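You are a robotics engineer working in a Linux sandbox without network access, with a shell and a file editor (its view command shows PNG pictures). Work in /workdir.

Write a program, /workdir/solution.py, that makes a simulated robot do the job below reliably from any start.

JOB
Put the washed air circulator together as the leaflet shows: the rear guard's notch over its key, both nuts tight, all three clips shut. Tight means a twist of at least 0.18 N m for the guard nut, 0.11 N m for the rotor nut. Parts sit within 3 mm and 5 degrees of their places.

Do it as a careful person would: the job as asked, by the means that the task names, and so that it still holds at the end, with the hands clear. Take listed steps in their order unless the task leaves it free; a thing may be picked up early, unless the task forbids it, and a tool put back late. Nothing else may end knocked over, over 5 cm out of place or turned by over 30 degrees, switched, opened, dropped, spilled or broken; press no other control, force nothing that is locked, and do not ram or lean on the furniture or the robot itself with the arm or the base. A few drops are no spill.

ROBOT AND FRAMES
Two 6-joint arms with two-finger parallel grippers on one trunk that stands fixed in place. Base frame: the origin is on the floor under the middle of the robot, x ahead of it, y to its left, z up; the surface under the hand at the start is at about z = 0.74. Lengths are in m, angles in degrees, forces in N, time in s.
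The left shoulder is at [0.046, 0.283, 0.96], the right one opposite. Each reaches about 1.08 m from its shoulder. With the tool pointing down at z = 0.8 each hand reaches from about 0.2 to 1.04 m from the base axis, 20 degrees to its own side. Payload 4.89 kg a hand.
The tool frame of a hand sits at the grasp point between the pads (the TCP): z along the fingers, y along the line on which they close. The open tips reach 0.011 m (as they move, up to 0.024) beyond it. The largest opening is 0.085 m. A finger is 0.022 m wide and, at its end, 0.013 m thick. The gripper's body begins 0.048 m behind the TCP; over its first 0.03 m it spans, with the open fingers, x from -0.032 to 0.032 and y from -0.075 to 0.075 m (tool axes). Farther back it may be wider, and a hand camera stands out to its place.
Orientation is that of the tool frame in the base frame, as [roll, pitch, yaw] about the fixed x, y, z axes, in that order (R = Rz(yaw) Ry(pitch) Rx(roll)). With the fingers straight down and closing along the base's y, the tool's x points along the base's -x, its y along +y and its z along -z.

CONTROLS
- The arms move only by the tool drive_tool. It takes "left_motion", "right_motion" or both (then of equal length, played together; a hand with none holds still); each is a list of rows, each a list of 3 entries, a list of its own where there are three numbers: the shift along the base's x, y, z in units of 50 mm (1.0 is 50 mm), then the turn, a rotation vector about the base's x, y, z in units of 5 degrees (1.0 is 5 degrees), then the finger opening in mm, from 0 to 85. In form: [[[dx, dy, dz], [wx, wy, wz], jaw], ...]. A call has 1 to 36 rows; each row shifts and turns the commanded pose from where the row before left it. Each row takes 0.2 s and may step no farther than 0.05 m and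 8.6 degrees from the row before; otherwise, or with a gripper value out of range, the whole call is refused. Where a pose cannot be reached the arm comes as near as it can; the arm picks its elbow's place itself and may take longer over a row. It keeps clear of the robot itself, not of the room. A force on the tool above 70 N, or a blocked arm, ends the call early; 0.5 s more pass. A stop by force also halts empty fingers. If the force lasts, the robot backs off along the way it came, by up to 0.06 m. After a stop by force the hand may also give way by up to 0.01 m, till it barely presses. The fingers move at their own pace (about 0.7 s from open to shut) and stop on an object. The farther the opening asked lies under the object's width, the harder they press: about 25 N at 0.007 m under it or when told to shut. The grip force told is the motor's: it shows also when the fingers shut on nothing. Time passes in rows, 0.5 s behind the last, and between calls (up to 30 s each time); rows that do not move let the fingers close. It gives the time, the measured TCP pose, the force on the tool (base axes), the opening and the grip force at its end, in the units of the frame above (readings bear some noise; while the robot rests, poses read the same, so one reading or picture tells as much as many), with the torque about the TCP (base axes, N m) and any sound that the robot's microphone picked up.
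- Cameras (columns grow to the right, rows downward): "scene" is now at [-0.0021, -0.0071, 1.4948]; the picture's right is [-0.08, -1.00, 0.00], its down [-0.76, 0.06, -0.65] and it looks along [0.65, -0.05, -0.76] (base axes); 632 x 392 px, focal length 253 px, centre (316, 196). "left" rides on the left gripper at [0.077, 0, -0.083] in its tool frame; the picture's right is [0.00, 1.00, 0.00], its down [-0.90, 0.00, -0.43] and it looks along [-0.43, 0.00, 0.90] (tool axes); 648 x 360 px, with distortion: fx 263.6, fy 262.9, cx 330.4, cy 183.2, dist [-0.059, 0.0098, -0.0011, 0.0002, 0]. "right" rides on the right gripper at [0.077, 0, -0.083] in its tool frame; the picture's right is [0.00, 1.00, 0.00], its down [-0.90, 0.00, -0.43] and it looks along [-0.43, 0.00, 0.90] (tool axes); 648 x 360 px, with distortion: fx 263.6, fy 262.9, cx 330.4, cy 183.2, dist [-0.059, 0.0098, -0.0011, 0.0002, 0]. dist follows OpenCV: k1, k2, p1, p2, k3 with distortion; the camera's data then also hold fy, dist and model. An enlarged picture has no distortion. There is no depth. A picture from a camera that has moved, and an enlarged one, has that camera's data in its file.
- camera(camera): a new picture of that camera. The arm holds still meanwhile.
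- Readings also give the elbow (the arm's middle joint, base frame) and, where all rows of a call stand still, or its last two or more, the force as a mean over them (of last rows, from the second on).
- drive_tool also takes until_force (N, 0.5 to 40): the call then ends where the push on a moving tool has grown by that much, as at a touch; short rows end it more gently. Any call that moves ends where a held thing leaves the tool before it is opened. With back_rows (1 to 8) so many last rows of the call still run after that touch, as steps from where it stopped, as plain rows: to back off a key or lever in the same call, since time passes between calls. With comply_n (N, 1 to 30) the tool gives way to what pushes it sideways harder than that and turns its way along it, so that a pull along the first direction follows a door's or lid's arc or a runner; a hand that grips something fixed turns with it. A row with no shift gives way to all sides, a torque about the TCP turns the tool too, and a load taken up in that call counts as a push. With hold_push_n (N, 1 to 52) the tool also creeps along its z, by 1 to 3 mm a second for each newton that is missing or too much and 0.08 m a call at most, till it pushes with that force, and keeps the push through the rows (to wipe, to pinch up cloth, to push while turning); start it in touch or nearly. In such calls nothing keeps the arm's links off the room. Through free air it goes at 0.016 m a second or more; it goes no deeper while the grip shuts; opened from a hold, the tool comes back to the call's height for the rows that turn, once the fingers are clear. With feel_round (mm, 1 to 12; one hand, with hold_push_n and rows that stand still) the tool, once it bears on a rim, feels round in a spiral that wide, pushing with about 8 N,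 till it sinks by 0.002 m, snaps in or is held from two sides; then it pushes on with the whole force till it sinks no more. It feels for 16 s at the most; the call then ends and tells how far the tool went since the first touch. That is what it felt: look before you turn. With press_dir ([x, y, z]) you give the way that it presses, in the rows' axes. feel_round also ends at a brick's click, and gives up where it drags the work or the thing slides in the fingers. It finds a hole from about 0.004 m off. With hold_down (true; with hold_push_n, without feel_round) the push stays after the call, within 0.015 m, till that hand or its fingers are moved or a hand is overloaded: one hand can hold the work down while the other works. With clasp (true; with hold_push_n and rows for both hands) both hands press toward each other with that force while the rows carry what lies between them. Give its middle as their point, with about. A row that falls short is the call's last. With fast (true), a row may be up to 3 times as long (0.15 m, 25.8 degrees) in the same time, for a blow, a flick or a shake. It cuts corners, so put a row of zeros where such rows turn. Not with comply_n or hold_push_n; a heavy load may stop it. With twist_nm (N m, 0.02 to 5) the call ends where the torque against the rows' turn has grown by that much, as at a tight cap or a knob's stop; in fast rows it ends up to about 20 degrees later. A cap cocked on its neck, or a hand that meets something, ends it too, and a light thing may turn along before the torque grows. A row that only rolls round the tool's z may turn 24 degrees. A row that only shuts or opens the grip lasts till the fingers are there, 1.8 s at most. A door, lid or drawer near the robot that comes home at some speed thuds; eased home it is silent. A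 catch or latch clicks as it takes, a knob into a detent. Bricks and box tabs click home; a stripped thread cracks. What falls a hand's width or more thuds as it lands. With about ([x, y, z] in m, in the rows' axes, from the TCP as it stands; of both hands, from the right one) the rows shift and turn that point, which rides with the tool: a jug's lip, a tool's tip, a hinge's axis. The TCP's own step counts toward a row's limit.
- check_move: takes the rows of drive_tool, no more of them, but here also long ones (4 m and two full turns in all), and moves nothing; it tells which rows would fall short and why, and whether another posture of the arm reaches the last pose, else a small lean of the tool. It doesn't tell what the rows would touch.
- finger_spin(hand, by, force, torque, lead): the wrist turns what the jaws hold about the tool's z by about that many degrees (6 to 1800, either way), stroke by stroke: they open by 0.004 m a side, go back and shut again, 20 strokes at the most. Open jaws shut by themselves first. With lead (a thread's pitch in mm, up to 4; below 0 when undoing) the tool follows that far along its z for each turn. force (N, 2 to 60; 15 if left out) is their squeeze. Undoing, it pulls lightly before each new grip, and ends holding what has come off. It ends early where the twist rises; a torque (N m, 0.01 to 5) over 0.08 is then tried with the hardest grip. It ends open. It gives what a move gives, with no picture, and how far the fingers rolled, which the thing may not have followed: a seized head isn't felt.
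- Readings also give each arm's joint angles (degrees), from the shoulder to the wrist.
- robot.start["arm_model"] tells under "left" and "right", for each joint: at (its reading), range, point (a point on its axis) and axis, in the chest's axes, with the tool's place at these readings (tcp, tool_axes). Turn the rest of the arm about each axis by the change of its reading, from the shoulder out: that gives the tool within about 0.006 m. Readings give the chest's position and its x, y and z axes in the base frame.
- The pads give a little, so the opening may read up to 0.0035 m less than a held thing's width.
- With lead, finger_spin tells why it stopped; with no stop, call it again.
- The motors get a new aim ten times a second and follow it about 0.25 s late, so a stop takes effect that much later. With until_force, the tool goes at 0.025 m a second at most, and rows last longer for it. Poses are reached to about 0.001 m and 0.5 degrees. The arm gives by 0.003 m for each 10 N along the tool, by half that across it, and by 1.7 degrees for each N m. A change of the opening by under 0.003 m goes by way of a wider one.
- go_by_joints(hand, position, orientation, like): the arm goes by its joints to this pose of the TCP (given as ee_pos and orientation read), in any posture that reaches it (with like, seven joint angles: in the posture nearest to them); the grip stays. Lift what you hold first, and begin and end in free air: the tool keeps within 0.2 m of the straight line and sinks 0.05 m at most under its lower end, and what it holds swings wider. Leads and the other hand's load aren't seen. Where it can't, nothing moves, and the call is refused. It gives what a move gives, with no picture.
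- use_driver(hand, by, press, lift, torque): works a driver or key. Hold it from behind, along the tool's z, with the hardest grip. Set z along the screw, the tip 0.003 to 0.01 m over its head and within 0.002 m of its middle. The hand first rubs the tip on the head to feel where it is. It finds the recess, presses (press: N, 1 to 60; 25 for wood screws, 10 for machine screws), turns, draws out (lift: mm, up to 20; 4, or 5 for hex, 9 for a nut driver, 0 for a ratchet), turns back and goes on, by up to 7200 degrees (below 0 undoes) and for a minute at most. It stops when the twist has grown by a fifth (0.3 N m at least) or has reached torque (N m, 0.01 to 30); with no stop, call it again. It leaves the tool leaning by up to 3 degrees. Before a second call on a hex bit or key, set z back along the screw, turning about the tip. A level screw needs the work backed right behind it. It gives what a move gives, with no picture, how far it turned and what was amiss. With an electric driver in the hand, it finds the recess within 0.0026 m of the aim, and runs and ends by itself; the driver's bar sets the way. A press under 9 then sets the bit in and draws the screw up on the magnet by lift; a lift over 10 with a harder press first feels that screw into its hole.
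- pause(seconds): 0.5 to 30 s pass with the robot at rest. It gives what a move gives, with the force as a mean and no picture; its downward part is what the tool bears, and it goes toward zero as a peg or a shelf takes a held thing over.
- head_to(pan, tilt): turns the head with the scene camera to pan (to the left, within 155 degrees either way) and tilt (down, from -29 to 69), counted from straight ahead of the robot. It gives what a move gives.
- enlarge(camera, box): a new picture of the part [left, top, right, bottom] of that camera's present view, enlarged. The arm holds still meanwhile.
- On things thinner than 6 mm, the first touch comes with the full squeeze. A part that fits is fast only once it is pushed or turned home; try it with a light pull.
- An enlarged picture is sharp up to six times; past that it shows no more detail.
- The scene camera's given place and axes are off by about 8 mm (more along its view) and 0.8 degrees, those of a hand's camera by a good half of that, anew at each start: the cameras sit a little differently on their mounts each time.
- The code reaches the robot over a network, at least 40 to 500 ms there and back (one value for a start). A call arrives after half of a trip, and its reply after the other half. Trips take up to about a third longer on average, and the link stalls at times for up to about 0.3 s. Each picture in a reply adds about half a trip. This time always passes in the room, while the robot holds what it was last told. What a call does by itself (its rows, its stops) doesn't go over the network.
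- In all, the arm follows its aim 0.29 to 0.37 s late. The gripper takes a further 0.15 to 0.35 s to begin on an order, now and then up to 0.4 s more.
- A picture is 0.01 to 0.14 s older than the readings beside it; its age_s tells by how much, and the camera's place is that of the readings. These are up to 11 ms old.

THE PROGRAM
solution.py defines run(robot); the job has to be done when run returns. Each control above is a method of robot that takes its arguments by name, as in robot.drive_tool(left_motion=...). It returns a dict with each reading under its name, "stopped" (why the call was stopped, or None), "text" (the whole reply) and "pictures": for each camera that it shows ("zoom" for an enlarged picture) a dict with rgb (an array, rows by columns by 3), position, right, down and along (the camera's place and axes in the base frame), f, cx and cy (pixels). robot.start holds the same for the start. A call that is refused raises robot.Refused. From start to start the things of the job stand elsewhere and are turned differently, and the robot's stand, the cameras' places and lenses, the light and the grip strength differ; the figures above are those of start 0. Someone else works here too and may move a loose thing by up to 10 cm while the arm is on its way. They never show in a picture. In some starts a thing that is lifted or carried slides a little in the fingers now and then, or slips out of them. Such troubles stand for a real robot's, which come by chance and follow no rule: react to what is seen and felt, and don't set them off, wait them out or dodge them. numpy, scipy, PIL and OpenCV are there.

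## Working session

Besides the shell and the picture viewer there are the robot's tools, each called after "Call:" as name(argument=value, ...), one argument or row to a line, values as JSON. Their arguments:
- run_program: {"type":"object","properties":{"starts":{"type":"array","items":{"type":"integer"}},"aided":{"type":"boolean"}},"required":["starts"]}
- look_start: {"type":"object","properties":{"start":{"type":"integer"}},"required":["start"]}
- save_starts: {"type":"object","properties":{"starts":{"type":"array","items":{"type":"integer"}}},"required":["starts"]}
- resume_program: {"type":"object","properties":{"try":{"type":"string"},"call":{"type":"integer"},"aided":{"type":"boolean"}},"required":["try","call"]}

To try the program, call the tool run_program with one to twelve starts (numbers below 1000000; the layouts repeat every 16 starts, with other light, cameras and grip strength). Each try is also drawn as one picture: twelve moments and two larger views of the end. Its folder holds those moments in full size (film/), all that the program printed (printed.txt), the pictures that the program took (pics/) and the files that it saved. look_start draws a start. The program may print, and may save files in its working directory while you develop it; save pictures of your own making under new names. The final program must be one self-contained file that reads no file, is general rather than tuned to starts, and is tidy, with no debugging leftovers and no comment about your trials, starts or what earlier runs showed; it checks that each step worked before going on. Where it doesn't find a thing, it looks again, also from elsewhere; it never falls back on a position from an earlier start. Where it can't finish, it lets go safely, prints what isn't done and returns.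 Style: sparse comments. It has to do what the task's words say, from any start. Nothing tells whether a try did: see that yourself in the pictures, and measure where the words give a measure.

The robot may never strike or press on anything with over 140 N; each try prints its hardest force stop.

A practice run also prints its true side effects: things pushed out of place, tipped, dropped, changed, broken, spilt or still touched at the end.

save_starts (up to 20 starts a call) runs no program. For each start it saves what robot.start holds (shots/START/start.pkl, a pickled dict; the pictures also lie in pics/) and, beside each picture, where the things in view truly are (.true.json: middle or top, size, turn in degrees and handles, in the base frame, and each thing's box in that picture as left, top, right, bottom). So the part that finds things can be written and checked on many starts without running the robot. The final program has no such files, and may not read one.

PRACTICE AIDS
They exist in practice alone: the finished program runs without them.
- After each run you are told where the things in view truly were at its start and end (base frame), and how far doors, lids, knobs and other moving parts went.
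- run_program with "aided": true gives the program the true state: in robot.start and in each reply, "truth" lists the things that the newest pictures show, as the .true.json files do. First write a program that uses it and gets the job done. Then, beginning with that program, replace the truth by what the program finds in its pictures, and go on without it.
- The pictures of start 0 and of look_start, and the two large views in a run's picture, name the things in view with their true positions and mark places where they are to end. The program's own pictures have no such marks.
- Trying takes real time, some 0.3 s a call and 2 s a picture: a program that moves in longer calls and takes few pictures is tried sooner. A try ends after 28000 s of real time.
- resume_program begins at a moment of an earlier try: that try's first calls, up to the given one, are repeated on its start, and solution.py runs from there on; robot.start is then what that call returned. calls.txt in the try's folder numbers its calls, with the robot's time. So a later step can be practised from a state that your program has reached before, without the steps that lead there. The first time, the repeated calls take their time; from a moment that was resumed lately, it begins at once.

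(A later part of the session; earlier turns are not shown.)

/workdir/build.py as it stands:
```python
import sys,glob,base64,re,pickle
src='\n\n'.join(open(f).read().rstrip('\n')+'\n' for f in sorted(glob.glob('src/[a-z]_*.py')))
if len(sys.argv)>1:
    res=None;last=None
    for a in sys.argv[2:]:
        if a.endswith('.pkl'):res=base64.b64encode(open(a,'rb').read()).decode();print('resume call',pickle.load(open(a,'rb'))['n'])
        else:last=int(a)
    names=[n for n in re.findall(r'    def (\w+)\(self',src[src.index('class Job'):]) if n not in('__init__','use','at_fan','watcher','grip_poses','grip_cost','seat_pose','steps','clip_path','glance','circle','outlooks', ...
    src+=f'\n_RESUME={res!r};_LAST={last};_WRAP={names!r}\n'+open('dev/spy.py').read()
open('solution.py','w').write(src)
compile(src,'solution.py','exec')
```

```bash
cd /workdir && cat src/e_job.py
```

```text
# ---------------------------------------------------------------- the job

STATIONS = [(0.48, 0.25, 1.25, 0), (0.64, 0.16, 1.25, 10), (0.74, 0.3, 1.22, 10)]
AROUND = [dict(yaws=[0]), dict(yaws=[-100]), dict(yaws=[-30], leans=range(25, 56, 5), ways=[-60, -45, -30]),
          dict(yaws=[30], leans=range(25, 56, 5), ways=[60, 45, 30]), dict(yaws=[100])]
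TABLE_PLAY = (0.015, 0.015, 0, 0, 0, 0)
FAN_PLAY = (0.004, 0.004, 0.012, 0, 0, 0)
STAND_OFF = 0.07
HOVER = 0.197
AWKWARD = 70.0
TRIES = 7


class Job:
    def __init__(self, robot):
        self.robot, self.room = robot, Room()
        self.arms = [Arm(robot, name, self.room) for name in ("left", "right")]
        self.motor, self.leaflet = Motor(), Leaflet()
        self.parts = [RearGuard(), GuardNut(), Rotor(), RotorNut(), FrontGuard()]
        self.rear, self.guard_nut, self.rotor, self.rotor_nut, self.front = self.parts
        self.room.things = [self.motor, self.leaflet, *self.parts]
        self.fan = [self.motor]

    def use(self, arm):
        for other in self.arms:
            if other is not arm:
                other.park()
        self.arm = arm
        return arm

    # ------------------------------------------------------------ finding and measuring

    def survey(self):
        views = []
        for arm in self.arms:
            arm.park()
        for x, y, z, lean in STATIONS:
            for arm in self.arms:
                arm.travel([x, y * arm.side, z], tool_axes(0.0, lean, 0.0))
                views.append(arm.camera.shoot())
        return views

    def candidates(self, template, views, skip, count=3):
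        """The likeliest places on the table for a template; known things other than those skipped hide the view."""
        hidden = [hull for other in self.room.placed(skip) for hull in other.hulls(0.003)]
        chart = Chart(views, hidden)
        peaks = chart.peaks(chart.score(template), count, max(0.04, skip[0].radius))
        return [p for score, p in peaks if score > 0.08]

    def get_bearings(self):
        """Finds everything on the table and corrects both cameras' mounts."""
        views = [View(arm.camera, arm.camera.first) for arm in self.arms]
        for thing in self.room.things:
            thing.p, thing.R = None, np.eye(3)
        for arm in self.arms:
            arm.move([*arm.p[:2], max(arm.p[2], TABLE + 0.42)])
        views += self.survey()
        self.find_motor(views)
        for arm in self.arms:
            self.calibrate(arm)
        if not self.leaflet.locate(views):
            raise Trouble("the leaflet was not found")
        self.leaflet.home = self.leaflet.p
        for part in (self.front, self.rotor, self.rear, self.guard_nut, self.rotor_nut):
            part.p = next(iter(self.candidates(part.template, views, [part], 1)), None)
        for part in self.parts:
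            self.find(part, views)

    def find_motor(self, views):
        """Also takes the table's colour round the motor as each camera's grey, and finds the leaflet roughly."""
        own = [[view for view in views if view.camera is arm.camera] for arm in self.arms]
        for arm, seen in zip(self.arms, own):
            arm.camera.grey = np.median([view.rgb for view in seen], (0, 1, 2)).astype(np.float32)
        places = self.candidates(self.motor.template, views, [self.motor], 1)
        if not places:
            raise Trouble("the motor was not found")
        self.motor.p = places[0]
        for arm, seen in zip(self.arms, own):
            arm.camera.grey = table_colour(seen, self.motor.p)
        for view in views:
            view.layers.clear()
        if not self.leaflet.locate(views):
            raise Trouble("the leaflet was not found")

    def circle(self, arm, target, depth):
        """Takes the arm's camera round a point, and stops at each place."""
        self.use(arm)
        for options in AROUND:
            cost, p, R = arm.sight(target, np.array([0.0, 0.0, depth]), **options)
            if np.isfinite(cost):
                arm.travel(p, R, jaw=85)
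                yield arm.camera

    def calibrate(self, arm):
        """Measures the bare motor, its key and the camera's mount from several sides."""
        motor = self.motor
        views = [camera.enlarge(motor.outline(0.012)) for camera in self.circle(arm, motor.p + 0.125 * UP, 0.12)]
        if len(views) < 3:
            raise Trouble("the motor cannot be seen from enough sides")
        p, _, shares, fix = fit(views, motor.edges[:2], motor.p, motor.R, reach=0.016, calibrate=True)
        if shares.min() < 0.5:
            raise Trouble("the motor is not where it was")
        arm.camera.fix = fix
        motor.p = fit(views, motor.edges, p, motor.R, reach=0.002)[0]
        if not motor.find_key(views):
            raise Trouble("the motor's key was not found")

    def at_fan(self, part):
        return part.p[2] > TABLE + 0.08

    def glance(self, part, swing=15.0):
        """Measures a part from where the hand is."""
        view = self.arm.camera.enlarge(part.outline(0.016))
        if self.at_fan(part):
            return part.gauge(view, FAN_PLAY, part.fan_doubt, swing=swing)
        return part.gauge(view, TABLE_PLAY, ON_TABLE, swing=swing)

    def look_at(self, target, spot):
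        """Brings the camera that suits best to where the target is at this spot of its tool frame."""
        choices = [(arm, *arm.sight(target, spot)) for arm in self.arms]
        arm, cost, p, R = min(choices, key=lambda choice: choice[1] + 10 * (choice[0] is not self.arm))
        if np.isfinite(cost):
            self.use(arm).travel(p, R, jaw=85)
        return np.isfinite(cost)

    def inspect(self, part):
        return self.look_at(part.p + part.height / 2 * UP, part.spot) and self.glance(part, 180.0)

    def outlooks(self, near):
        """Sets of pictures: from over a place, from round it, then of the whole table."""
        if near is not None:
            near = np.append(near[:2], TABLE)
            if self.look_at(near, np.array([0.0, 0.0, 0.36])):
                yield [self.arm.camera.shoot()]
            yield [camera.shoot() for camera in self.circle(self.arm, near, 0.3)]
        yield self.survey()

    def find(self, part, views=None):
        near = part.p
        if near is not None and self.inspect(part):
            return
        part.p = None
        for views in itertools.chain([views], self.outlooks(near)):
            for p in self.candidates(part.template, views, [part]) if views else ():
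                part.p, part.R = p, np.eye(3)
                if self.inspect(part):
                    return
                part.p = None
        raise Trouble(f"the {part.name} was not found")

    def mark(self):
        """The piece by which the fan is measured."""
        return next(thing for thing in (self.front, self.rear, self.motor) if thing in self.fan)

    def centre_fan(self, p):
        for thing in self.fan:
            thing.p = np.append(p[:2], thing.p[2])

    def gauge_fan(self, hidden=(), swing=15.0):
        """Measures the fan from where the hand is; gives the picture, or None if the fan is not there."""
        mark = self.mark()
        view = self.arm.camera.enlarge((self.rear if mark is self.front else mark).outline(0.016)).hide(hidden)
        if not mark.gauge(view, TABLE_PLAY, ON_TABLE, swing=swing):
            return None
        self.centre_fan(mark.p)
        if mark is self.front:
            self.rear.follow_clips(view, swing)
        return view

    def inspect_fan(self, swing=15.0):
        mark = self.mark()
        spot = mark.spot if mark is self.motor else self.rear.spot
        return self.gauge_fan(swing=swing) if self.look_at(self.motor.p + 0.13 * UP, spot) else None

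    def find_fan(self):
        bare = self.mark() is self.motor
        template = self.motor.template if bare else self.rear.on_motor
        before = self.motor.p
        searches = (self.candidates(template, views, self.fan) for views in self.outlooks(before))
        for p in itertools.chain([before], itertools.chain.from_iterable(searches)):
            self.centre_fan(p)
            if self.inspect_fan(180.0):
                break
            self.centre_fan(before)
        else:
            raise Trouble("the fan was not found")
        if bare:
            self.calibrate(self.arm)

    def check_fan(self):
        """Measures the fan past the side of the load."""
        arm, before = self.arm, self.motor.p
        middle, aside = arm.load.in_hand[0][1], 1.5 * arm.load.radius + 0.05
        spots = [np.array([0.0, y, 0.19]) for y in (middle - aside, middle + aside) if abs(y) < 0.21]
        cost, p, R = min((arm.sight(self.motor.p + 0.13 * UP, spot) for spot in spots), key=lambda c: c[0])
        if not np.isfinite(cost):
            raise Trouble("there is no view of the fan")
        arm.travel(p, R)
        if not self.gauge_fan(arm.load.hulls(0.004)):
            raise Trouble("the fan is not where it was")
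        if self.mark() is self.motor and norm(self.motor.p - before) > 0.004:
            raise Trouble("the motor has moved and its key may have turned")

    def check_hold(self):
        """Measures how the load sits in the fingers."""
        arm, part = self.arm, self.arm.load
        if not arm.holds():
            raise Trouble(f"the {part.name} has left the fingers")
        closing = unit(arm.R[:, 1] * [1, 1, 0])
        frame = np.c_[np.cross(closing, UP), closing, UP]
        pinch = arm.p + (fingertip(arm.gap) - 0.008) * arm.R[:, 2]
        if part.gauge(arm.camera.enlarge(part.outline()), part.hold_play, part.hold_doubt, frame, pinch):
            arm.take(part)

    # ------------------------------------------------------------ picking up and setting down

    def grip_poses(self, part, p, R):
        """Tool poses for each of the part's grips (rows) at each turn that it allows (columns)."""
        own_p, own_R, _ = part.grips()
        axes = R @ spin(part.turns)
        return p + np.einsum("tij,gj->gti", axes, own_p), axes[None] @ own_R[:, None]

    def grip_cost(self, arm, p, R, jaw, touching):
        options = dict(gap=jaw / 1000, touching=touching, with_load=False)
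        return arm.cost(p, R, **options) + 0.3 * arm.cost(p - STAND_OFF * R[..., 2], R, **options)

    def seat_pose(self, part):
        return self.motor.p + part.rest * UP, self.motor.R if part is self.rear else np.eye(3)

    def plan_grip(self, part, target, upright=False):
        """The cost, the arm and the grip that suit both picking the part up and setting it down at the target."""
        def costs(arm, p, R):
            touching = [part, self.rear, *self.fan] if p[2] > TABLE + 0.08 else [part]
            with part.imagined_at(p, R):
                return self.grip_cost(arm, *self.grip_poses(part, p, R), part.jaw, touching)

        dislike = part.grips()[2]
        dislike = np.where(upright & (dislike > 0), np.inf, dislike)
        choices = []
        for arm in self.arms:
            cost = costs(arm, part.p, part.R) + (costs(arm, *target).min(1) + dislike)[:, None]
            choices.append((cost.min() + 5 * (arm is not self.arm), arm, np.unravel_index(cost.argmin(), cost.shape)))
        return min(choices, key=lambda choice: choice[0])

    def approach(self, part, target, upright=False):
        """Brings the open fingers round the part, after a look from just above it."""
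        for _ in range(3):
            cost, arm, index = self.plan_grip(part, target, upright)
            if not np.isfinite(cost):
                raise Trouble(f"the {part.name} is out of reach")
            planned, R = (pose[index] for pose in self.grip_poses(part, part.p, part.R))
            self.use(arm).travel(planned - STAND_OFF * R[:, 2], R, jaw=part.jaw)
            if not self.glance(part):
                raise Trouble(f"the {part.name} is not where it was")
            p, R = (pose[index] for pose in self.grip_poses(part, part.p, part.R))
            if norm(p - planned) < 0.004:
                break
        arm.move(p - 0.045 * R[:, 2], R)
        if not arm.move(p, R, step=0.004, until_force=3) and norm(arm.p - p) > 0.003:
            raise Trouble(f"the fingers met something at the {part.name}")
        return arm

    def pick(self, part, target):
        arm = self.approach(part, target)
        arm.grip(0)
        if abs(arm.gap - part.width) > 0.004:
            raise Trouble(f"the fingers did not close on the {part.name}")
        rise = max(0.03, TABLE + HOVER - part.p[2]) if self.at_fan(part) else 0.03
        part.home = part.home if self.at_fan(part) else part.p
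        arm.take(part)
        if not arm.move(arm.p + rise * UP, step=0.012, settle=1):
            raise Trouble(f"the {part.name} did not lift")
        self.check_hold()

    def retreat(self):
        arm = self.arm
        arm.move(arm.p - STAND_OFF * arm.R[:, 2], step=0.02)

    def let_go(self):
        arm = self.arm
        jaw = arm.load.jaw
        arm.leave()
        arm.grip(jaw)
        self.retreat()

    def easiest_turn(self, p, touching):
        """The level pose of the load at p that suits the arm best."""
        arm, part = self.arm, self.arm.load
        axes = spin(part.yaw + np.arange(0.0, 360.0, 10.0))
        poses = arm.holding(p, axes)
        cost = self.grip_cost(arm, *poses, part.jaw, touching) + 0.03 * angle_between(poses[1], arm.R)
        return axes[cost.argmin()]

    def set_down(self):
        """Sets the load down at its place on the table."""
        arm, part = self.arm, self.arm.load
        R = self.easiest_turn(part.home, [part])
        arm.travel(*arm.holding(part.home + 0.03 * UP, R))
        self.check_hold()
        arm.move(*arm.holding(part.home - 0.002 * UP, R), step=0.003, until_force=3)
        self.let_go()
        part.p, part.R = part.home, R

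    # ------------------------------------------------------------ making room

    def effort(self, part):
        """What it will cost to mount the part from where it lies, once the rear guard is on."""
        with self.rear.imagined_at(*self.seat_pose(self.rear)):
            return self.plan_grip(part, self.seat_pose(part))[0]

    def free_place(self, part):
        """A bare spot of the table from which the part is easy to mount."""
        chart = Chart(self.survey(), cell=0.01)
        bare = chart.score([("plain", disc(0, part.radius + 0.04, 0.0), 0, 0.95)])[::4, ::4] > 0.99
        places = np.c_[chart.xy[::4, ::4][bare], np.full(bare.sum(), TABLE)]
        room = self.room.clearance(places[:, None] + 0.01 * UP, part.radius, [part], table=False)
        stretch = np.min([abs(norm(places - arm.base) - 0.65) for arm in self.arms], 0)
        rank = norm(places - self.motor.p) + 2 * stretch - 3 * np.minimum(room, 0.12)
        for place in places[np.argsort(np.where(room > 0.03, rank, np.inf))[:min(12, (room > 0.03).sum())]]:
            with part.imagined_at(place, part.R):
                if self.effort(part) < AWKWARD / 2:
                    break
        else:
            raise Trouble(f"there is no free place for the {part.name}")
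        return place, np.eye(3)

    def move_leaflet(self, goal):
        leaflet = self.leaflet
        for _ in range(3):
            if norm(goal - leaflet.p) < 0.012:
                return
            points, axes = leaflet.grips()
            costs = np.array([self.grip_cost(arm, points, axes, 60, [leaflet]) for arm in self.arms])
            if not np.isfinite(costs.min()):
                break
            side, flip = np.unravel_index(costs.argmin(), costs.shape)
            arm, p, R = self.use(self.arms[side]), points[flip], axes[flip]
            arm.travel(p - STAND_OFF * R[:, 2], R, jaw=60)
            if arm.move(p, R, step=0.004, until_force=2):
                arm.grip(0)
                there = p + goal - leaflet.p
                if 0.0015 < arm.gap < 0.007 and arm.move(p + 0.007 * UP, R, step=0.002):
                    arm.move(there + 0.007 * UP, R, step=0.004, until_force=8)
                    arm.move([*arm.p[:2], p[2]], R, step=0.002)
                    leaflet.p = leaflet.p + (arm.p - p) * [1, 1, 0]
                arm.grip(60)
            self.retreat()
            leaflet.locate(self.survey())
        if norm(goal - leaflet.p) >= 0.012:
            raise Trouble("the leaflet could not be moved")

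    def bring_near(self, part):
        """Takes a part to a better place; the leaflet stands aside meanwhile if it is in the arm's way."""
        leaflet, target = self.leaflet, self.free_place(part)
        aside = leaflet.home + 0.075 * leaflet.R[:, 1]
        with leaflet.imagined_at(aside, leaflet.R):
            helps = np.isfinite(self.plan_grip(part, target)[0])
        if helps and not np.isfinite(self.plan_grip(part, target)[0]):
            self.move_leaflet(aside)
        self.pick(part, target)
        part.home = target[0]
        self.set_down()
        self.find(part)

    def make_room(self, part):
        if self.effort(part) > AWKWARD:
            self.bring_near(part)
        self.move_leaflet(self.leaflet.home)

    # ------------------------------------------------------------ mounting

    def lower(self, part, R):
        """Lowers the load onto the fan; True once it rests where it should."""
        arm = self.arm

        def pose(height):
            return arm.holding(self.motor.p + height * UP, R)

        def seated():
            return part.p[2] - TABLE < part.rest + 0.002 and tilt_of(part.R) < 3

        arm.travel(*pose(HOVER))
        self.check_hold()
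        arm.move(*pose(max(part.entry, SHAFT_TOP) + 0.008), step=0.004)
        if part.entry < SHAFT_TOP:
            if not arm.move(*pose(part.entry + 0.008), step=0.004, until_force=3):
                return False
            self.check_hold()
        arm.move(*pose(part.entry + 0.004), step=0.002)
        if part is self.rear:
            self.ease_on(*pose(part.rest))
            self.check_hold()
            return seated()
        arm.move(*pose(part.rest - 0.002), step=0.002, until_force=3)
        if arm.holds() and not seated():
            arm.feel_in()
            arm.move(arm.p - (part.p[2] - TABLE - part.rest + 0.002) * UP, step=0.002, until_force=3)
        return arm.holds() and seated()

    def ease_on(self, p, R):
        """Goes down to this pose and gives way to the side that the load is pushed to."""
        arm = self.arm
        free = arm.feel()
        for _ in range(6):
            if arm.move(p, R, step=0.002, until_force=2):
                return
            push = (arm.feel() - free) * [1, 1, 0]
            if norm(push) > 0.7:
                p = p + 0.0007 * unit(push)
                arm.move([*p[:2], arm.p[2] + 0.0005], R)

    def place(self, part):
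        arm = self.arm
        for _ in range(4):
            self.check_fan()
            R = self.motor.R if part is self.rear else self.easiest_turn(self.seat_pose(part)[0], self.fan)
            if self.lower(part, R):
                self.let_go()
                return
            arm.move(arm.p + (TABLE + HOVER - part.p[2]) * UP, step=0.008)
            self.check_hold()
        raise Trouble(f"the {part.name} does not go on")

    def sits(self, part):
        """Whether the part, as last measured, is at its place on the fan."""
        p, R = self.seat_pose(part)
        off = part.p - p
        turned = abs(wrap(part.yaw - yaw_of(R))) if part is self.rear else 0.0
        return norm(off[:2]) < 0.003 and off[2] < 0.0025 and tilt_of(part.R) < 3 and turned < 3

    def mount(self, part):
        if not self.sits(part):
            if not np.isfinite(self.plan_grip(part, self.seat_pose(part))[0]):
                self.bring_near(part)
            self.pick(part, self.seat_pose(part))
            self.place(part)
            if not (self.glance(part) and self.sits(part)):
                raise Trouble(f"the {part.name} is not seen at its place")
        self.fan.append(part)
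        part.R = spin(part.yaw)

    def spin_nut(self, nut, by):
        """Turns the nut and looks at it; True if the twist rose to the nut's torque."""
        arm = self.approach(nut, (nut.p, nut.R), upright=True)
        firm = arm.spin(by=by, lead=nut.pitch if by > 0 else -nut.pitch, torque=nut.twist if by > 0 else 0.4)
        arm.grip(nut.jaw)
        self.retreat()
        if not self.glance(nut):
            raise Trouble(f"the {nut.name} is not seen on the fan")
        return firm

    def tighten(self, nut):
        for _ in range(6):
            if self.spin_nut(nut, 900):
                if nut.p[2] - TABLE < nut.seat + 0.003:
                    return
                self.spin_nut(nut, -900)
        raise Trouble(f"the {nut.name} is not tight")

    # ------------------------------------------------------------ clips

    def clip_path(self, angle, lean, flip):
        """Tool poses that swing the clip at this angle of the rear guard up about its hinge."""
        way = self.rear.yaw + angle
        R, out, a = tool_axes(way + flip, lean, way), radial(way), np.radians(np.arange(0.0, 89.0, 8.0))[:, None]
        tip = self.rear.p + 0.102 * out + 0.0315 * UP + 0.019 * (out * np.cos(a) + UP * np.sin(a))
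        return tip - fingertip(0.016) * R[:, 2], np.tile(R, (len(a), 1, 1))

    def shut_clip(self, angle):
        choices = []
        for arm, lean, flip in itertools.product(self.arms, range(0, 31, 5), (0, 180)):
            p, R = self.clip_path(angle, lean, flip)
            cost = self.grip_cost(arm, p, R, 32, self.fan).max() + 2 * lean + 5 * (arm is not self.arm)
            choices.append((cost, arm, p, R))
        cost, arm, p, R = min(choices, key=lambda choice: choice[0])
        if not np.isfinite(cost):
            raise Trouble("a clip is out of reach")
        self.use(arm).travel(p[0] - STAND_OFF * R[0, :, 2], R[0], jaw=32)
        arm.move(p[0] - 0.04 * R[0, :, 2], R[0])
        if arm.move(p[0], R[0], step=0.003, until_force=3):
            arm.grip(14)
            arm.follow(p[1:], R[1:], settle=2)
            arm.grip(32)
        self.retreat()

    def shut_clips(self):
        for attempt in range(6):
            view = self.inspect_fan()
            if not view:
                raise Trouble("the fan is not where it was")
            still_open = [angle for angle in CLIP_TURNS if self.rear.hook_light(view, angle) > 0.7]
            if not still_open:
                return
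            self.shut_clip(still_open[attempt % len(still_open)])
        raise Trouble("a clip is not shut")

    # ------------------------------------------------------------ the whole

    def empty_hand(self):
        arm, part = self.arm, self.arm.load
        if part:
            arm.drive(arm.still(4))
            if arm.holds():
                if norm((part.p - self.motor.p)[:2]) < 0.03 and part.p[2] < TABLE + HOVER - 0.005:
                    arm.move(arm.p + (TABLE + HOVER - part.p[2]) * UP, step=0.008)
                self.set_down()
                return
            self.let_go()
            over_fan = norm((part.p - self.motor.p)[:2]) < 0.03
            part.p = self.seat_pose(part)[0] if over_fan else np.append(part.p[:2], TABLE)
            part.R = spin(part.yaw)
        elif arm.clearance(arm.p, arm.R) < 0.004:
            arm.grip(min(85.0, max(arm.jaw, 1000 * arm.gap + 16)))
            self.retreat()

    def recover(self, part):
        """Empties the hand, then finds the fan and the part again."""
        self.empty_hand()
        self.find_fan()
        if part and part not in self.fan:
            self.find(part)

    def persist(self, step, part=None):
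        for attempt in range(TRIES):
            try:
                if attempt and step != self.get_bearings:
                    self.recover(part)
                return step(part) if part else step()
            except Trouble as trouble:
                if attempt == TRIES - 1:
                    raise
                print(f"Looking again, because {trouble}.")

    def steps(self):
        return [("finding the parts", self.get_bearings, None),
                *((f"{part.name} within reach", self.make_room, part) for part in self.parts[1:]),
                ("rear guard on", self.mount, self.rear),
                ("guard nut on", self.mount, self.guard_nut),
                ("guard nut tight", self.tighten, self.guard_nut),
                ("rotor on", self.mount, self.rotor),
                ("rotor nut on", self.mount, self.rotor_nut),
                ("rotor nut tight", self.tighten, self.rotor_nut),
                ("front guard on", self.mount, self.front),
                ("clips shut", self.shut_clips, None)]

    def stand_clear(self):
        try:
            self.empty_hand()
            if self.leaflet.home is not None:
                self.move_leaflet(self.leaflet.home)
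            for arm in self.arms:
                arm.park()
        except (Trouble, self.robot.Refused) as trouble:
            print(f"Clearing away is not done: {trouble}.")


def run(robot):
    job = Job(robot)
    steps = job.steps()
    try:
        while steps:
            job.persist(*steps[0][1:])
            steps.pop(0)
        print("The air circulator is assembled.")
    except (Trouble, robot.Refused) as trouble:
        print(f"Stopped, because {trouble}. Not done: {', '.join(step[0] for step in steps)}.")
    job.stand_clear()
```

```bash
cd /workdir && cat dev/spy.py; cat lg.sh fl.sh; cat dev/ed.py; ls runs | tail -20; df -h /workdir
```

```text
# ======== development spy
import pickle as _pk, time as _tm, traceback as _tb, base64 as _b64
_LOG=open('log.txt','w');_S=dict(n=0,clock=0,T={},k=0)
_NM={'motor':'circulator motor','rear guard':'rear wire guard','front guard':'front wire guard'}
np.set_printoptions(precision=1,suppress=True,linewidth=200)
def _log(*a):print(f"{_S['n']:4d} {_S['clock']:6.1f}",*a,file=_LOG,flush=True)
class _Robot:
    def __init__(s,r):
        s._r=r;s.start=r.start;s.Refused=r.Refused
    def __getattr__(s,name):
        f=getattr(s._r,name)
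        def g(**k):
            _S['n']+=1;r=f(**k);_S['clock']=r.get('clock',_S['clock'])
            if name in('camera','enlarge'):_S['T']={t['name']:t for t in r.get('truth',[])}
            if r.get('stopped') or r.get('heard') or name=='finger_spin' or 'feel_round' in k:
                h=k.get('hand') or ('left' if 'left_motion' in k else 'right')
                _log('     >',name,{a:b for a,b in k.items() if 'motion' not in a},str(r.get('stopped'))[:170],{a:b for a,b in r.items() if not a.startswith(('left','right','chest','head','text','pict','truth','clock','stopped'))},'z',r[h+'_ee_pos'][2],'gap',r[h+'_finger_gap'],'F',r[h+'_force'])
            return r
        return g
def _vs(t):
    d=_S['T'].get(_NM.get(t.name,t.name))
    if not d or t.p is None:return ''
    c=t.p+t.R@np.array([-.0095*(t.name=='rear guard'),0,{'motor':.0845,'rear guard':.021}.get(t.name,t.height/2)])
    e=(c-d['centre'])*1e3
    if t.name=='rotor':e=e[2:]
    y=f" dyaw {wrap(t.yaw-d['yaw']+90):.1f}" if t.name in('motor','rear guard') else ''
    return f"| err {e} truetilt {d.get('tilt')}{y}"
def _ti(s,m):Exception.__init__(s,m);_log('!! TROUBLE',m)
Trouble.__init__=_ti
_fit=fit
def fit(*a,**k):
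    r=_fit(*a,**k);_S['sh']=r[2];return r
_gauge=Thing.gauge
_feel=Arm.feel
def _fl(a):
    r=_feel(a);_log('     feel',r);return r
Arm.feel=_fl
def _g(self,view,*a,**k):
    p0,R0=self.p,self.R;t0=_tm.process_time();ok=_gauge(self,view,*a,**k)
    _log('   gauge',self.name,'HELD' if self.in_hand else '','ok' if ok else 'FAIL',(_S['sh']*100).astype(int),'p',(self.p-[0,0,TABLE])*1e3,'moved',(self.p-p0)*1e3,f'tilt {tilt_of(self.R):.1f}',_vs(self),f'{_tm.process_time()-t0:.1f}s')
    _pk.dump(dict(n=_S['n'],name=self.name,p0=p0,R0=R0,p=self.p,R=self.R,a=a,k=k,ok=ok,fix=view.camera.fix,grey=view.camera.grey,held=bool(self.in_hand),T=_S['T'],
        view={k:v for k,v in view.__dict__.items() if k not in('camera','layers','rgb')},open=np.packbits(view.layer('open')>.5)),open('gauges.pkl','ab'))
    return ok
Thing.gauge=_g
def _wrap(name):
    f=getattr(Job,name)
    def g(self,*a,**k):
        _log(name,*[getattr(x,'name',x) for x in a if isinstance(x,(Thing,Arm,int,float,bool))])
        r=f(self,*a,**k)
        if name=='plan_grip':
            R=self.grip_poses(a[0],a[0].p,a[0].R)[1][r[2]];_log('   -> plan',r[1].name,f'lean {tilt_of(-R):.0f} cost {r[0]:.0f}')
        elif name=='calibrate':_log('   -> fix',a[0].camera.fix*1e3,_vs(self.motor))
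        elif name=='candidates':_log('   ->',[p[:2]*1e3 for p in r])
        elif name=='free_place':_log('   -> place',r[0]*1e3)
        elif isinstance(r,(bool,np.bool_)):_log('   ->',name,r)
        return r
    setattr(Job,name,g)
for _n in _WRAP:_wrap(_n)
def _state(job):
    return dict(things=[{k:v for k,v in t.__dict__.items()} for t in job.room.things],fan=[job.room.things.index(t) for t in job.fan],
        cams=[{k:(v if k!='first' else dict(v,rgb=None)) for k,v in a.camera.__dict__.items() if k!='arm'} for a in job.arms],arm=job.arms.index(job.arm),jaws=[a.jaw for a in job.arms],
        model=job.robot.start['arm_model'],n=_S['n'])
_steps=Job.steps
def _st(job):
    S=_steps(job);first=0
    if _RESUME:
        D=_pk.loads(_b64.b64decode(_RESUME));first=D['i'];_S['n']=D['n']
        for t,d in zip(job.room.things,D['things']):t.__dict__.update(d)
        job.fan=[job.room.things[i] for i in D['fan']];job.arm=job.arms[D['arm']]
        for a,d,j in zip(job.arms,D['cams'],D['jaws']):a.camera.__dict__.update(d);a.camera.first['rgb']=np.zeros((360,648,3),np.uint8);a.jaw=j
    job._S=S
    return S[first:_LAST]
_persist=Job.persist
def _ps(job,step,part=None):
    i=[k for k,x in enumerate(job._S) if x[1]==step and x[2] is part][0]
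    _log('=====',i,job._S[i][0])
    if i==1 or i>4:
        job.arm.drive(job.arm.still(1));_pk.dump(dict(_state(job),i=i),open(f'state{i}.pkl','wb'))
    _persist(job,step,part)
Job.persist=_ps
_hs=RearGuard.hook_light
def _h(s,v,a):
    r=_hs(s,v,a);_log('     hook',a,f'{r:.2f}',_vs(s) if a==0 else '');return r
RearGuard.hook_light=_h
_gr=Arm.grip
def _g2(a,j):
    _gr(a,j)
    if j<20:_log(f'     grip {j} gap {a.gap*1e3:.1f}')
Arm.grip=_g2
_rt=Arm.route
def _r(a,p,R):
    t=_tm.process_time();w=_rt(a,p,R);t=_tm.process_time()-t
    if t>1:_log(f'     route {len(w)} {t:.1f}s')
    return w
Arm.route=_r
_ll=Leaflet.locate
def _l(s,v):
    r=_ll(s,v);d=_S['T'].get('leaflet')
    _log('     leaflet',r,s.p*1e3 if r else '',((s.p+.0965*s.R[:,1]-d['centre'])[:2]*1e3,round(wrap(s.yaw-d['yaw']),1)) if d and r else '');return r
Leaflet.locate=_l
Job.steps=_st
_run=run
def run(robot):
    r=_Robot(robot)
    if _RESUME:
        D=_pk.loads(_b64.b64decode(_RESUME));r.start=dict(robot.start,arm_model=D['model'],pictures={n:dict(c['first'],rgb=np.zeros((360,648,3),np.uint8)) for n,c in zip(('left','right'),D['cams'])})
    try:_run(r)
    except Exception:
        _log(_tb.format_exc());print(_tb.format_exc()[-600:])
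    _log('END')
#!/bin/bash
# lg.sh run from to
awk -v a=$2 -v b=$3 '$1>=a&&$1<=b' runs/$1/log.txt | grep -vE '^ *[0-9]+ +[0-9.]+ (plan_grip|lower|sits|candidates|spin_nut|find)( |$)' | sed 's/stopped in row/row/; s/(\(left\|right\) hand): the force on the tool changed by as much as was asked; the commanded pose now[a-z ]*/FORCE/; s/ [0-9.]*s$//; s/  */ /g; s/truetilt/tt/' | cut -c1-${4:-230}
#!/bin/bash
grep -vE '^ *[0-9]+ +[0-9.]+ (plan_grip|lower|sits|candidates|spin_nut|empty_hand|find_fan|free_place)( |$)' | sed 's/stopped in row/row/; s/ [0-9.]*s$//; s/  */ /g; s/truetilt/tt/; s/; the commanded pose is now the measured one//; s/(\(left\|right\) hand): the force on the tool changed by as much as was asked; the commanded pose now[a-z ]*/FORCE/; s/drive_tool //' | cut -c1-${1:-150}
def sub(f,a,b,n=1):
    f='/workdir/src/'+{'a':'a_base','b':'b_vision','c':'c_arm','d':'d_parts','e':'e_job'}[f]+'.py'
    s=open(f).read();assert a in s,(f,a);open(f,'w').write(s.replace(a,b,n))
def between(f,a,b,new):
    f='/workdir/src/'+{'a':'a_base','b':'b_vision','c':'c_arm','d':'d_parts','e':'e_job'}[f]+'.py'
    s=open(f).read();i=s.index(a);j=s.index(b,i+1) if b else len(s);open(f,'w').write(s[:i]+new+s[j:])
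018_start0
018_start1
018_start5
018_start9
019_start0
019_start1
019_start10
019_start3
019_start4
019_start5
020_start3
021_start6
022_start6
023_start38
023_start42
023_start46
023_start47
024_start47
025_start47
026_start47
Filesystem      Size  Used Avail Use% Mounted on
/dev/vda        252G  2.7G   79G   4% /
```

```bash
cd /workdir && python3 build.py spy && grep -c "" solution.py
```

```text
1689
```

Call:
run_program(
  starts=[48,49,50,52,53,55],
  aided=true,
)

```text
start 48: the program ran to its end; ended at 802 s after 244 calls; force stops 0; side effects: none; picture: runs/027_start48/film.png
truly, at the start (base frame, m): circulator motor middle [0.736, -0.174, 0.824], turned -160.0 degrees; rear wire guard middle [0.466, -0.124, 0.761], turned -14.0 degrees; rotor middle [0.948, 0.027, 0.754], turned 51.0 degrees; front wire guard middle [1.011, -0.184, 0.769], turned 89.0 degrees; guard nut middle [0.807, 0.096, 0.748], turned -70.0 degrees; rotor nut middle [0.786, 0.001, 0.751], turned 145.0 degrees; leaflet middle [0.795, 0.26, 0.873], turned 0.0 degrees; lower guard clip middle [0.437, -0.237, 0.777], turned to -0.0 degrees (shut 90.0, open 0.0); right guard clip middle [0.567, -0.104, 0.777], turned to -0.0 degrees (shut 90.0, open 0.0); left guard clip middle [0.386, -0.058, 0.777], turned to -0.0 degrees (shut 90.0, open 0.0)
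truly, at the end (base frame, m): circulator motor middle [0.735, -0.172, 0.824], turned -169.0 degrees; rear wire guard middle [0.737, -0.181, 0.866], turned -169.0 degrees; rotor middle [0.735, -0.168, 0.882], turned 36.0 degrees; front wire guard middle [0.736, -0.171, 0.91], turned 67.0 degrees; guard nut middle [0.735, -0.172, 0.856], turned -94.0 degrees; rotor nut middle [0.735, -0.172, 0.907], turned 157.0 degrees; right guard clip middle [0.664, -0.234, 0.892], turned to 90.0 degrees (shut 90.0, open 0.0)
truly, parts that move: lower guard clip turns from 90 (shut) to 0 (open) degrees: -0 at the start, -0 to 90 on the way, 90 at the end; right guard clip turns from 90 (shut) to 0 (open) degrees: -0 at the start, -0 to 90 on the way, 90 at the end; left guard clip turns from 90 (shut) to 0 (open) degrees: -0 at the start, -0 to 90 on the way, 90 at the end
The air circulator is assembled.

start 49: the program ran to its end; ended at 844 s after 239 calls; force stops 0; side effects: none; picture: runs/027_start49/film.png
truly, at the start (base frame, m): circulator motor middle [0.746, 0.141, 0.824], turned 127.0 degrees; rear wire guard middle [0.898, 0.36, 0.761], turned -93.0 degrees; rotor middle [0.929, -0.164, 0.754], turned -90.0 degrees; front wire guard middle [0.73, -0.098, 0.769], turned -17.0 degrees; guard nut middle [0.914, 0.08, 0.748], turned 2.0 degrees; rotor nut middle [0.926, -0.061, 0.751], turned -78.0 degrees; lower guard clip middle [0.781, 0.366, 0.777], turned to -0.0 degrees (shut 90.0, open 0.0)
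truly, at the end (base frame, m): circulator motor middle [0.745, 0.141, 0.824], turned 122.0 degrees; rear wire guard middle [0.736, 0.136, 0.866], turned 122.0 degrees; rotor middle [0.75, 0.139, 0.882], turned -71.0 degrees; front wire guard middle [0.744, 0.141, 0.91], turned -29.0 degrees; guard nut middle [0.745, 0.141, 0.856], turned -57.0 degrees; rotor nut middle [0.745, 0.141, 0.907], turned -100.0 degrees; right guard clip middle [0.66, 0.186, 0.892], turned to 90.0 degrees (shut 90.0, open 0.0)
truly, parts that move: lower guard clip turns from 90 (shut) to 0 (open) degrees: -0 at the start, -0 to 90 on the way, 90 at the end; right guard clip turns from 90 (shut) to 0 (open) degrees: -0 at the start, -0 to 90 on the way, 90 at the end; left guard clip turns from 90 (shut) to 0 (open) degrees: -0 at the start, -0 to 90 on the way, 90 at the end
The air circulator is assembled.

start 50: the program ran to its end; ended at 988 s after 325 calls; force stops 0; side effects: none; picture: runs/027_start50/film.png
truly, at the start (base frame, m): circulator motor middle [0.781, 0.055, 0.824], turned -20.0 degrees; rear wire guard middle [0.767, 0.403, 0.761], turned -7.0 degrees; rotor middle [0.974, -0.214, 0.754], turned -163.0 degrees; front wire guard middle [0.757, -0.236, 0.769], turned 92.0 degrees; guard nut middle [0.957, 0.166, 0.748], turned 4.0 degrees; rotor nut middle [0.905, -0.085, 0.751], turned 135.0 degrees; lower guard clip middle [0.753, 0.287, 0.777], turned to -0.0 degrees (shut 90.0, open 0.0); left guard clip middle [0.679, 0.458, 0.777], turned to -0.0 degrees (shut 90.0, open 0.0)
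truly, at the end (base frame, m): circulator motor middle [0.776, 0.053, 0.824], turned -23.0 degrees; rear wire guard middle [0.78, 0.061, 0.866], turned -24.0 degrees; rotor middle [0.776, 0.049, 0.882], turned -156.0 degrees; front wire guard middle [0.776, 0.052, 0.91], turned 101.0 degrees; guard nut middle [0.776, 0.053, 0.856], turned 3.0 degrees; rotor nut middle [0.776, 0.053, 0.907], turned 76.0 degrees
truly, parts that move: lower guard clip turns from 90 (shut) to 0 (open) degrees: -0 at the start, -0 to 90 on the way, 90 at the end; left guard clip turns from 90 (shut) to 0 (open) degrees: -0 at the start, -0 to 90 on the way, 90 at the end; right guard clip turns from 90 (shut) to 0 (open) degrees: -0 at the start, -0 to 90 on the way, 90 at the end
Looking again, because the rotor nut does not go on.
Looking again, because the front guard did not lift.
The air circulator is assembled.

start 52: the program ran to its end; ended at 1213 s after 411 calls; force stops 0; side effects: none; picture: runs/027_start52/film.png
truly, at the start (base frame, m): circulator motor middle [0.77, 0.205, 0.824], turned -90.0 degrees; rear wire guard middle [0.787, 0.487, 0.761], turned -158.0 degrees; rotor middle [0.943, -0.097, 0.754], turned 113.0 degrees; front wire guard middle [0.712, -0.111, 0.769], turned 2.0 degrees; guard nut middle [0.65, 0.216, 0.748], turned 31.0 degrees; rotor nut middle [0.878, 0.244, 0.751], turned 89.0 degrees; right guard clip middle [0.716, 0.412, 0.777], turned to -0.0 degrees (shut 90.0, open 0.0); lower guard clip middle [0.743, 0.596, 0.777], turned to -0.0 degrees (shut 90.0, open 0.0); left guard clip middle [0.89, 0.481, 0.777], turned to -0.0 degrees (shut 90.0, open 0.0)
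truly, at the end (base frame, m): circulator motor middle [0.766, 0.211, 0.824], turned -100.0 degrees; rear wire guard middle [0.776, 0.209, 0.866], turned -100.0 degrees; rotor middle [0.761, 0.212, 0.882], turned 110.0 degrees; front wire guard middle [0.768, 0.211, 0.91], turned 3.0 degrees; guard nut middle [0.766, 0.211, 0.856], turned 9.0 degrees; rotor nut middle [0.766, 0.211, 0.907], turned 117.0 degrees; lower guard clip middle [0.661, 0.229, 0.882], turned to -0.0 degrees (shut 90.0, open 0.0)
truly, parts that move: right guard clip turns from 90 (shut) to 0 (open) degrees: -0 at the start, -0 to -0 on the way, -0 at the end; lower guard clip turns from 90 (shut) to 0 (open) degrees: -0 at the start, -0 to -0 on the way, -0 at the end; left guard clip turns from 90 (shut) to 0 (open) degrees: -0 at the start, -0 to 90 on the way, 68.3 at the end
Looking again, because the front guard is not seen at its place.
Looking again, because the fan was not found.
Looking again, because the fan was not found.
Looking again, because the fan was not found.
Looking again, because the fan was not found.
Looking again, because the fan was not found.
Stopped, because the fan was not found. Not done: front guard on, clips shut.

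start 53: the program ran to its end; ended at 834 s after 244 calls; force stops 0; side effects: none; picture: runs/027_start53/film.png
truly, at the start (base frame, m): circulator motor middle [0.804, -0.256, 0.824], turned -99.0 degrees; rear wire guard middle [0.52, -0.171, 0.761], turned -4.0 degrees; rotor middle [0.945, -0.053, 0.754], turned 79.0 degrees; front wire guard middle [1.008, -0.25, 0.769], turned -91.0 degrees; guard nut middle [0.676, -0.174, 0.748], turned -77.0 degrees; rotor nut middle [0.744, -0.045, 0.751], turned 4.0 degrees; lower guard clip middle [0.512, -0.288, 0.777], turned to -0.0 degrees (shut 90.0, open 0.0); right guard clip middle [0.616, -0.134, 0.777], turned to -0.0 degrees (shut 90.0, open 0.0); left guard clip middle [0.43, -0.12, 0.777], turned to -0.0 degrees (shut 90.0, open 0.0)
truly, at the end (base frame, m): circulator motor middle [0.803, -0.256, 0.824], turned -99.0 degrees; rear wire guard middle [0.811, -0.258, 0.866], turned -100.0 degrees; rotor middle [0.798, -0.253, 0.882], turned 92.0 degrees; front wire guard middle [0.803, -0.257, 0.91], turned -29.0 degrees; guard nut middle [0.803, -0.256, 0.856], turned -70.0 degrees; rotor nut middle [0.803, -0.256, 0.907], turned -1.0 degrees; lower guard clip middle [0.709, -0.24, 0.892], turned to 90.0 degrees (shut 90.0, open 0.0)
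truly, parts that move: lower guard clip turns from 90 (shut) to 0 (open) degrees: -0 at the start, -0 to 90 on the way, 90 at the end; right guard clip turns from 90 (shut) to 0 (open) degrees: -0 at the start, -0 to 90 on the way, 90 at the end; left guard clip turns from 90 (shut) to 0 (open) degrees: -0 at the start, -0 to 90 on the way, 90 at the end
Looking again, because the fingers met something at the guard nut.
The air circulator is assembled.

start 55: the program ran to its end; ended at 795 s after 239 calls; force stops 0; side effects: none; picture: runs/027_start55/film.png
truly, at the start (base frame, m): circulator motor middle [0.763, 0.126, 0.824], turned 26.0 degrees; rear wire guard middle [0.811, 0.419, 0.761], turned -135.0 degrees; rotor middle [0.945, -0.172, 0.754], turned 10.0 degrees; front wire guard middle [0.724, -0.188, 0.769], turned -29.0 degrees; guard nut middle [0.927, 0.154, 0.748], turned -119.0 degrees; rotor nut middle [0.979, 0.08, 0.751], turned -121.0 degrees; right guard clip middle [0.777, 0.321, 0.777], turned to -0.0 degrees (shut 90.0, open 0.0); lower guard clip middle [0.728, 0.501, 0.777], turned to -0.0 degrees (shut 90.0, open 0.0)
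truly, at the end (base frame, m): circulator motor middle [0.763, 0.126, 0.824], turned 27.0 degrees; rear wire guard middle [0.759, 0.134, 0.866], turned 26.0 degrees; rotor middle [0.764, 0.13, 0.882], turned 20.0 degrees; front wire guard middle [0.763, 0.125, 0.91], turned -30.0 degrees; guard nut middle [0.763, 0.126, 0.856], turned -96.0 degrees; rotor nut middle [0.763, 0.126, 0.907], turned -74.0 degrees
truly, parts that move: right guard clip turns from 90 (shut) to 0 (open) degrees: -0 at the start, -0 to 90 on the way, 90 at the end; lower guard clip turns from 90 (shut) to 0 (open) degrees: -0 at the start, -0 to 90 on the way, 90 at the end; left guard clip turns from 90 (shut) to 0 (open) degrees: -0 at the start, -0 to 90 on the way, 90 at the end
The air circulator is assembled.
```

```bash
cd /workdir && grep -n "=====\|TROUBLE" runs/027_start52/log.txt | ./fl.sh; awk '/===== 11/,0' runs/027_start52/log.txt | head -60 | ./fl.sh 220
```

```text
1: 0 0.0 ===== 0 finding the parts
33: 51 137.1 ===== 1 guard nut within reach
37: 52 139.0 ===== 2 rotor within reach
41: 52 139.0 ===== 3 rotor nut within reach
45: 52 139.0 ===== 4 front guard within reach
49: 52 139.0 ===== 5 rear guard on
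69: 74 193.8 ===== 6 guard nut on
90: 96 244.1 ===== 7 guard nut tight
115: 123 460.6 ===== 8 rotor on
133: 142 507.9 ===== 9 rotor nut on
154: 164 570.7 ===== 10 rotor nut tight
176: 189 774.1 ===== 11 front guard on
206: 224 866.7 !! TROUBLE the front guard is not seen at its place
220: 255 921.7 !! TROUBLE the fan was not found
234: 288 983.6 !! TROUBLE the fan was not found
246: 315 1033.3 !! TROUBLE the fan was not found
259: 345 1088.7 !! TROUBLE the fan was not found
274: 379 1149.5 !! TROUBLE the fan was not found
287: 410 1208.5 !! TROUBLE the fan was not found
 189 774.1 ===== 11 front guard on
 190 775.9 -> sits False
 190 775.9 -> plan left lean 0 cost 0
 190 775.9 -> plan left lean 0 cost 0
 192 780.0 gauge front guard ok [100 95] p [ 710.8 -111. -0. ] moved [-0.1 0.2 -0. ] tilt 0.0 | err [-1.2 -0. 0.5] tt 0
 195 787.6 grip 0 gap 42.8
 197 789.5 gauge front guard HELD ok [ 90 100] p [ 710.5 -112. 30.4] moved [-0.4 -0.7 -0.1] tilt 0.2 | err [-1.5 0.1 -0.1] tt 0
 199 794.9 gauge rear guard ok [90 76 17 0 42 50] p [769.6 205.8 104.9] moved [-0.4 -0.3 -0. ] tilt 0.0 | err [-0.9 0.1 -0.1] tt 0 dyaw -0.1
 201 799.2 gauge front guard HELD ok [76 98] p [770. 206.2 197.7] moved [0.6 0.2 0.1] tilt 0.9 | err [-1.3 0.4 0.2] tt 0
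 204 804.8 gauge front guard HELD ok [83 84] p [769.2 205.4 155.9] moved [ 0.2 -0.1 0.5] tilt 0.4 | err [-0.9 0.3 0.4] tt 1
 206 808.7 > {'until_force': 3} row 3 FORCE's line, as far along as the tool got {} z 0.9602 gap 0.0428 F [-0.7, 0.6, 0.8]
 207 826.3 > {'hold_push_n': 6, 'feel_round': 3, 'press_dir': [0, 0, -1]} None {'the left tool went since the first touch': [-0.0033, 0.0006, -0.0038]} z 0.9555 gap 0.0428 F [0.8, 1.3, 4.5]
 208 827.6 > {'until_force': 3} row 2 FORCE's line, as far along as the tool got {} z 0.9556 gap 0.0428 F [1.0, 0.2, 1.1]
 208 827.6 -> lower False
 210 830.4 gauge front guard HELD ok [ 80 100] p [767.9 207.8 196.4] moved [ 0.6 0.4 -0. ] tilt 2.6 | err [-1.2 0.1 0.9] tt 3
 212 835.1 gauge rear guard ok [93 79 17 0 35 50] p [768.1 208.1 104.9] moved [-1.5 2.3 -0. ] tilt 0.0 | err [-0.5 0. -0.1] tt 0 dyaw 0.4
 214 839.4 gauge front guard HELD ok [ 76 100] p [767.4 208.1 196.7] moved [ 0.1 -0.1 0.2] tilt 0.6 | err [-1.6 -0.2 1.2] tt 1
 217 844.8 gauge front guard HELD ok [80 88] p [767.3 208.1 154.7] moved [-0.2 0.3 -0.4] tilt 0.2 | err [-1.7 0.2 0.2] tt 1
 219 849.0 > {'until_force': 3} row 3 FORCE's line, as far along as the tool got {} z 0.9603 gap 0.0428 F [0.3, -0.1, -0.5]
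 220 861.6 > {'hold_push_n': 6, 'feel_round': 3, 'press_dir': [0, 0, -1]} row 3 (left hand): it sank and bears again, or is held from two sides {'the left tool went since the first touch': [-0.0013, 0.0037, -0.0083]} z 0
 221 863.1 > {'until_force': 3} row 1 FORCE's line, as far along as the tool got {} z 0.9509 gap 0.0425 F [1.0, 0.3, 0.0]
 221 863.1 -> lower True
 224 866.7 gauge front guard ok [98 86] p [766.5 211.3 141.2] moved [ 1. -0.4 0. ] tilt 0.1 | err [-1.6 0.3 0.7] tt 0
 224 866.7 -> sits False
 224 866.7 !! TROUBLE the front guard is not seen at its place
 224 866.7 recover front guard
 226 869.5 gauge rear guard FAIL [ 33 36 15 6 100 57] p [768.1 208.1 104.9] moved [0. 0. 0.] tilt 0.0 | err [ 1.5 -2. -0.1] tt 0 dyaw 3.4
 228 872.1 -> []
 238 894.0 -> [array([775.6, 100.4]), array([717.3, 149.3])]
 240 897.1 gauge rear guard FAIL [ 5 5 6 2 14 28] p [775.6 100.4 104.9] moved [0. 0. 0.] tilt 0.0 | err [ 9.1 -109.7 -0.1] tt 0 dyaw 3.4
 242 900.0 gauge rear guard FAIL [15 9 11 6 19 23] p [717.3 149.3 104.9] moved [0. 0. 0.] tilt 0.0 | err [-49.2 -60.8 -0.1] tt 0 dyaw 3.4
 242 900.0 survey
 255 921.7 -> []
 255 921.7 !! TROUBLE the fan was not found
 255 921.7 recover front guard
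 258 927.8 gauge rear guard FAIL [ 31 29 9 8 100 61] p [768.1 208.1 104.9] moved [0. 0. 0.] tilt 0.0 | err [ 1.5 -2. -0.1] tt 0 dyaw 3.4
 260 930.6 -> []
 270 952.2 -> [array([653.6, 230.6])]
 272 955.2 gauge rear guard FAIL [ 8 13 9 10 4 42] p [653.6 230.6 104.9] moved [0. 0. 0.] tilt 0.0 | err [-113. 20.5 -0.1] tt 0 dyaw 3.4
 272 955.2 survey
 285 977.1 -> [array([770.3, 143.3])]
 288 983.6 gauge rear guard FAIL [ 5 6 9 31 4 23] p [770.3 143.3 104.9] moved [0. 0. 0.] tilt 0.0 | err [ 3.7 -66.8 -0.1] tt 0 dyaw 3.4
 288 983.6 !! TROUBLE the fan was not found
 288 983.6 recover front guard
```

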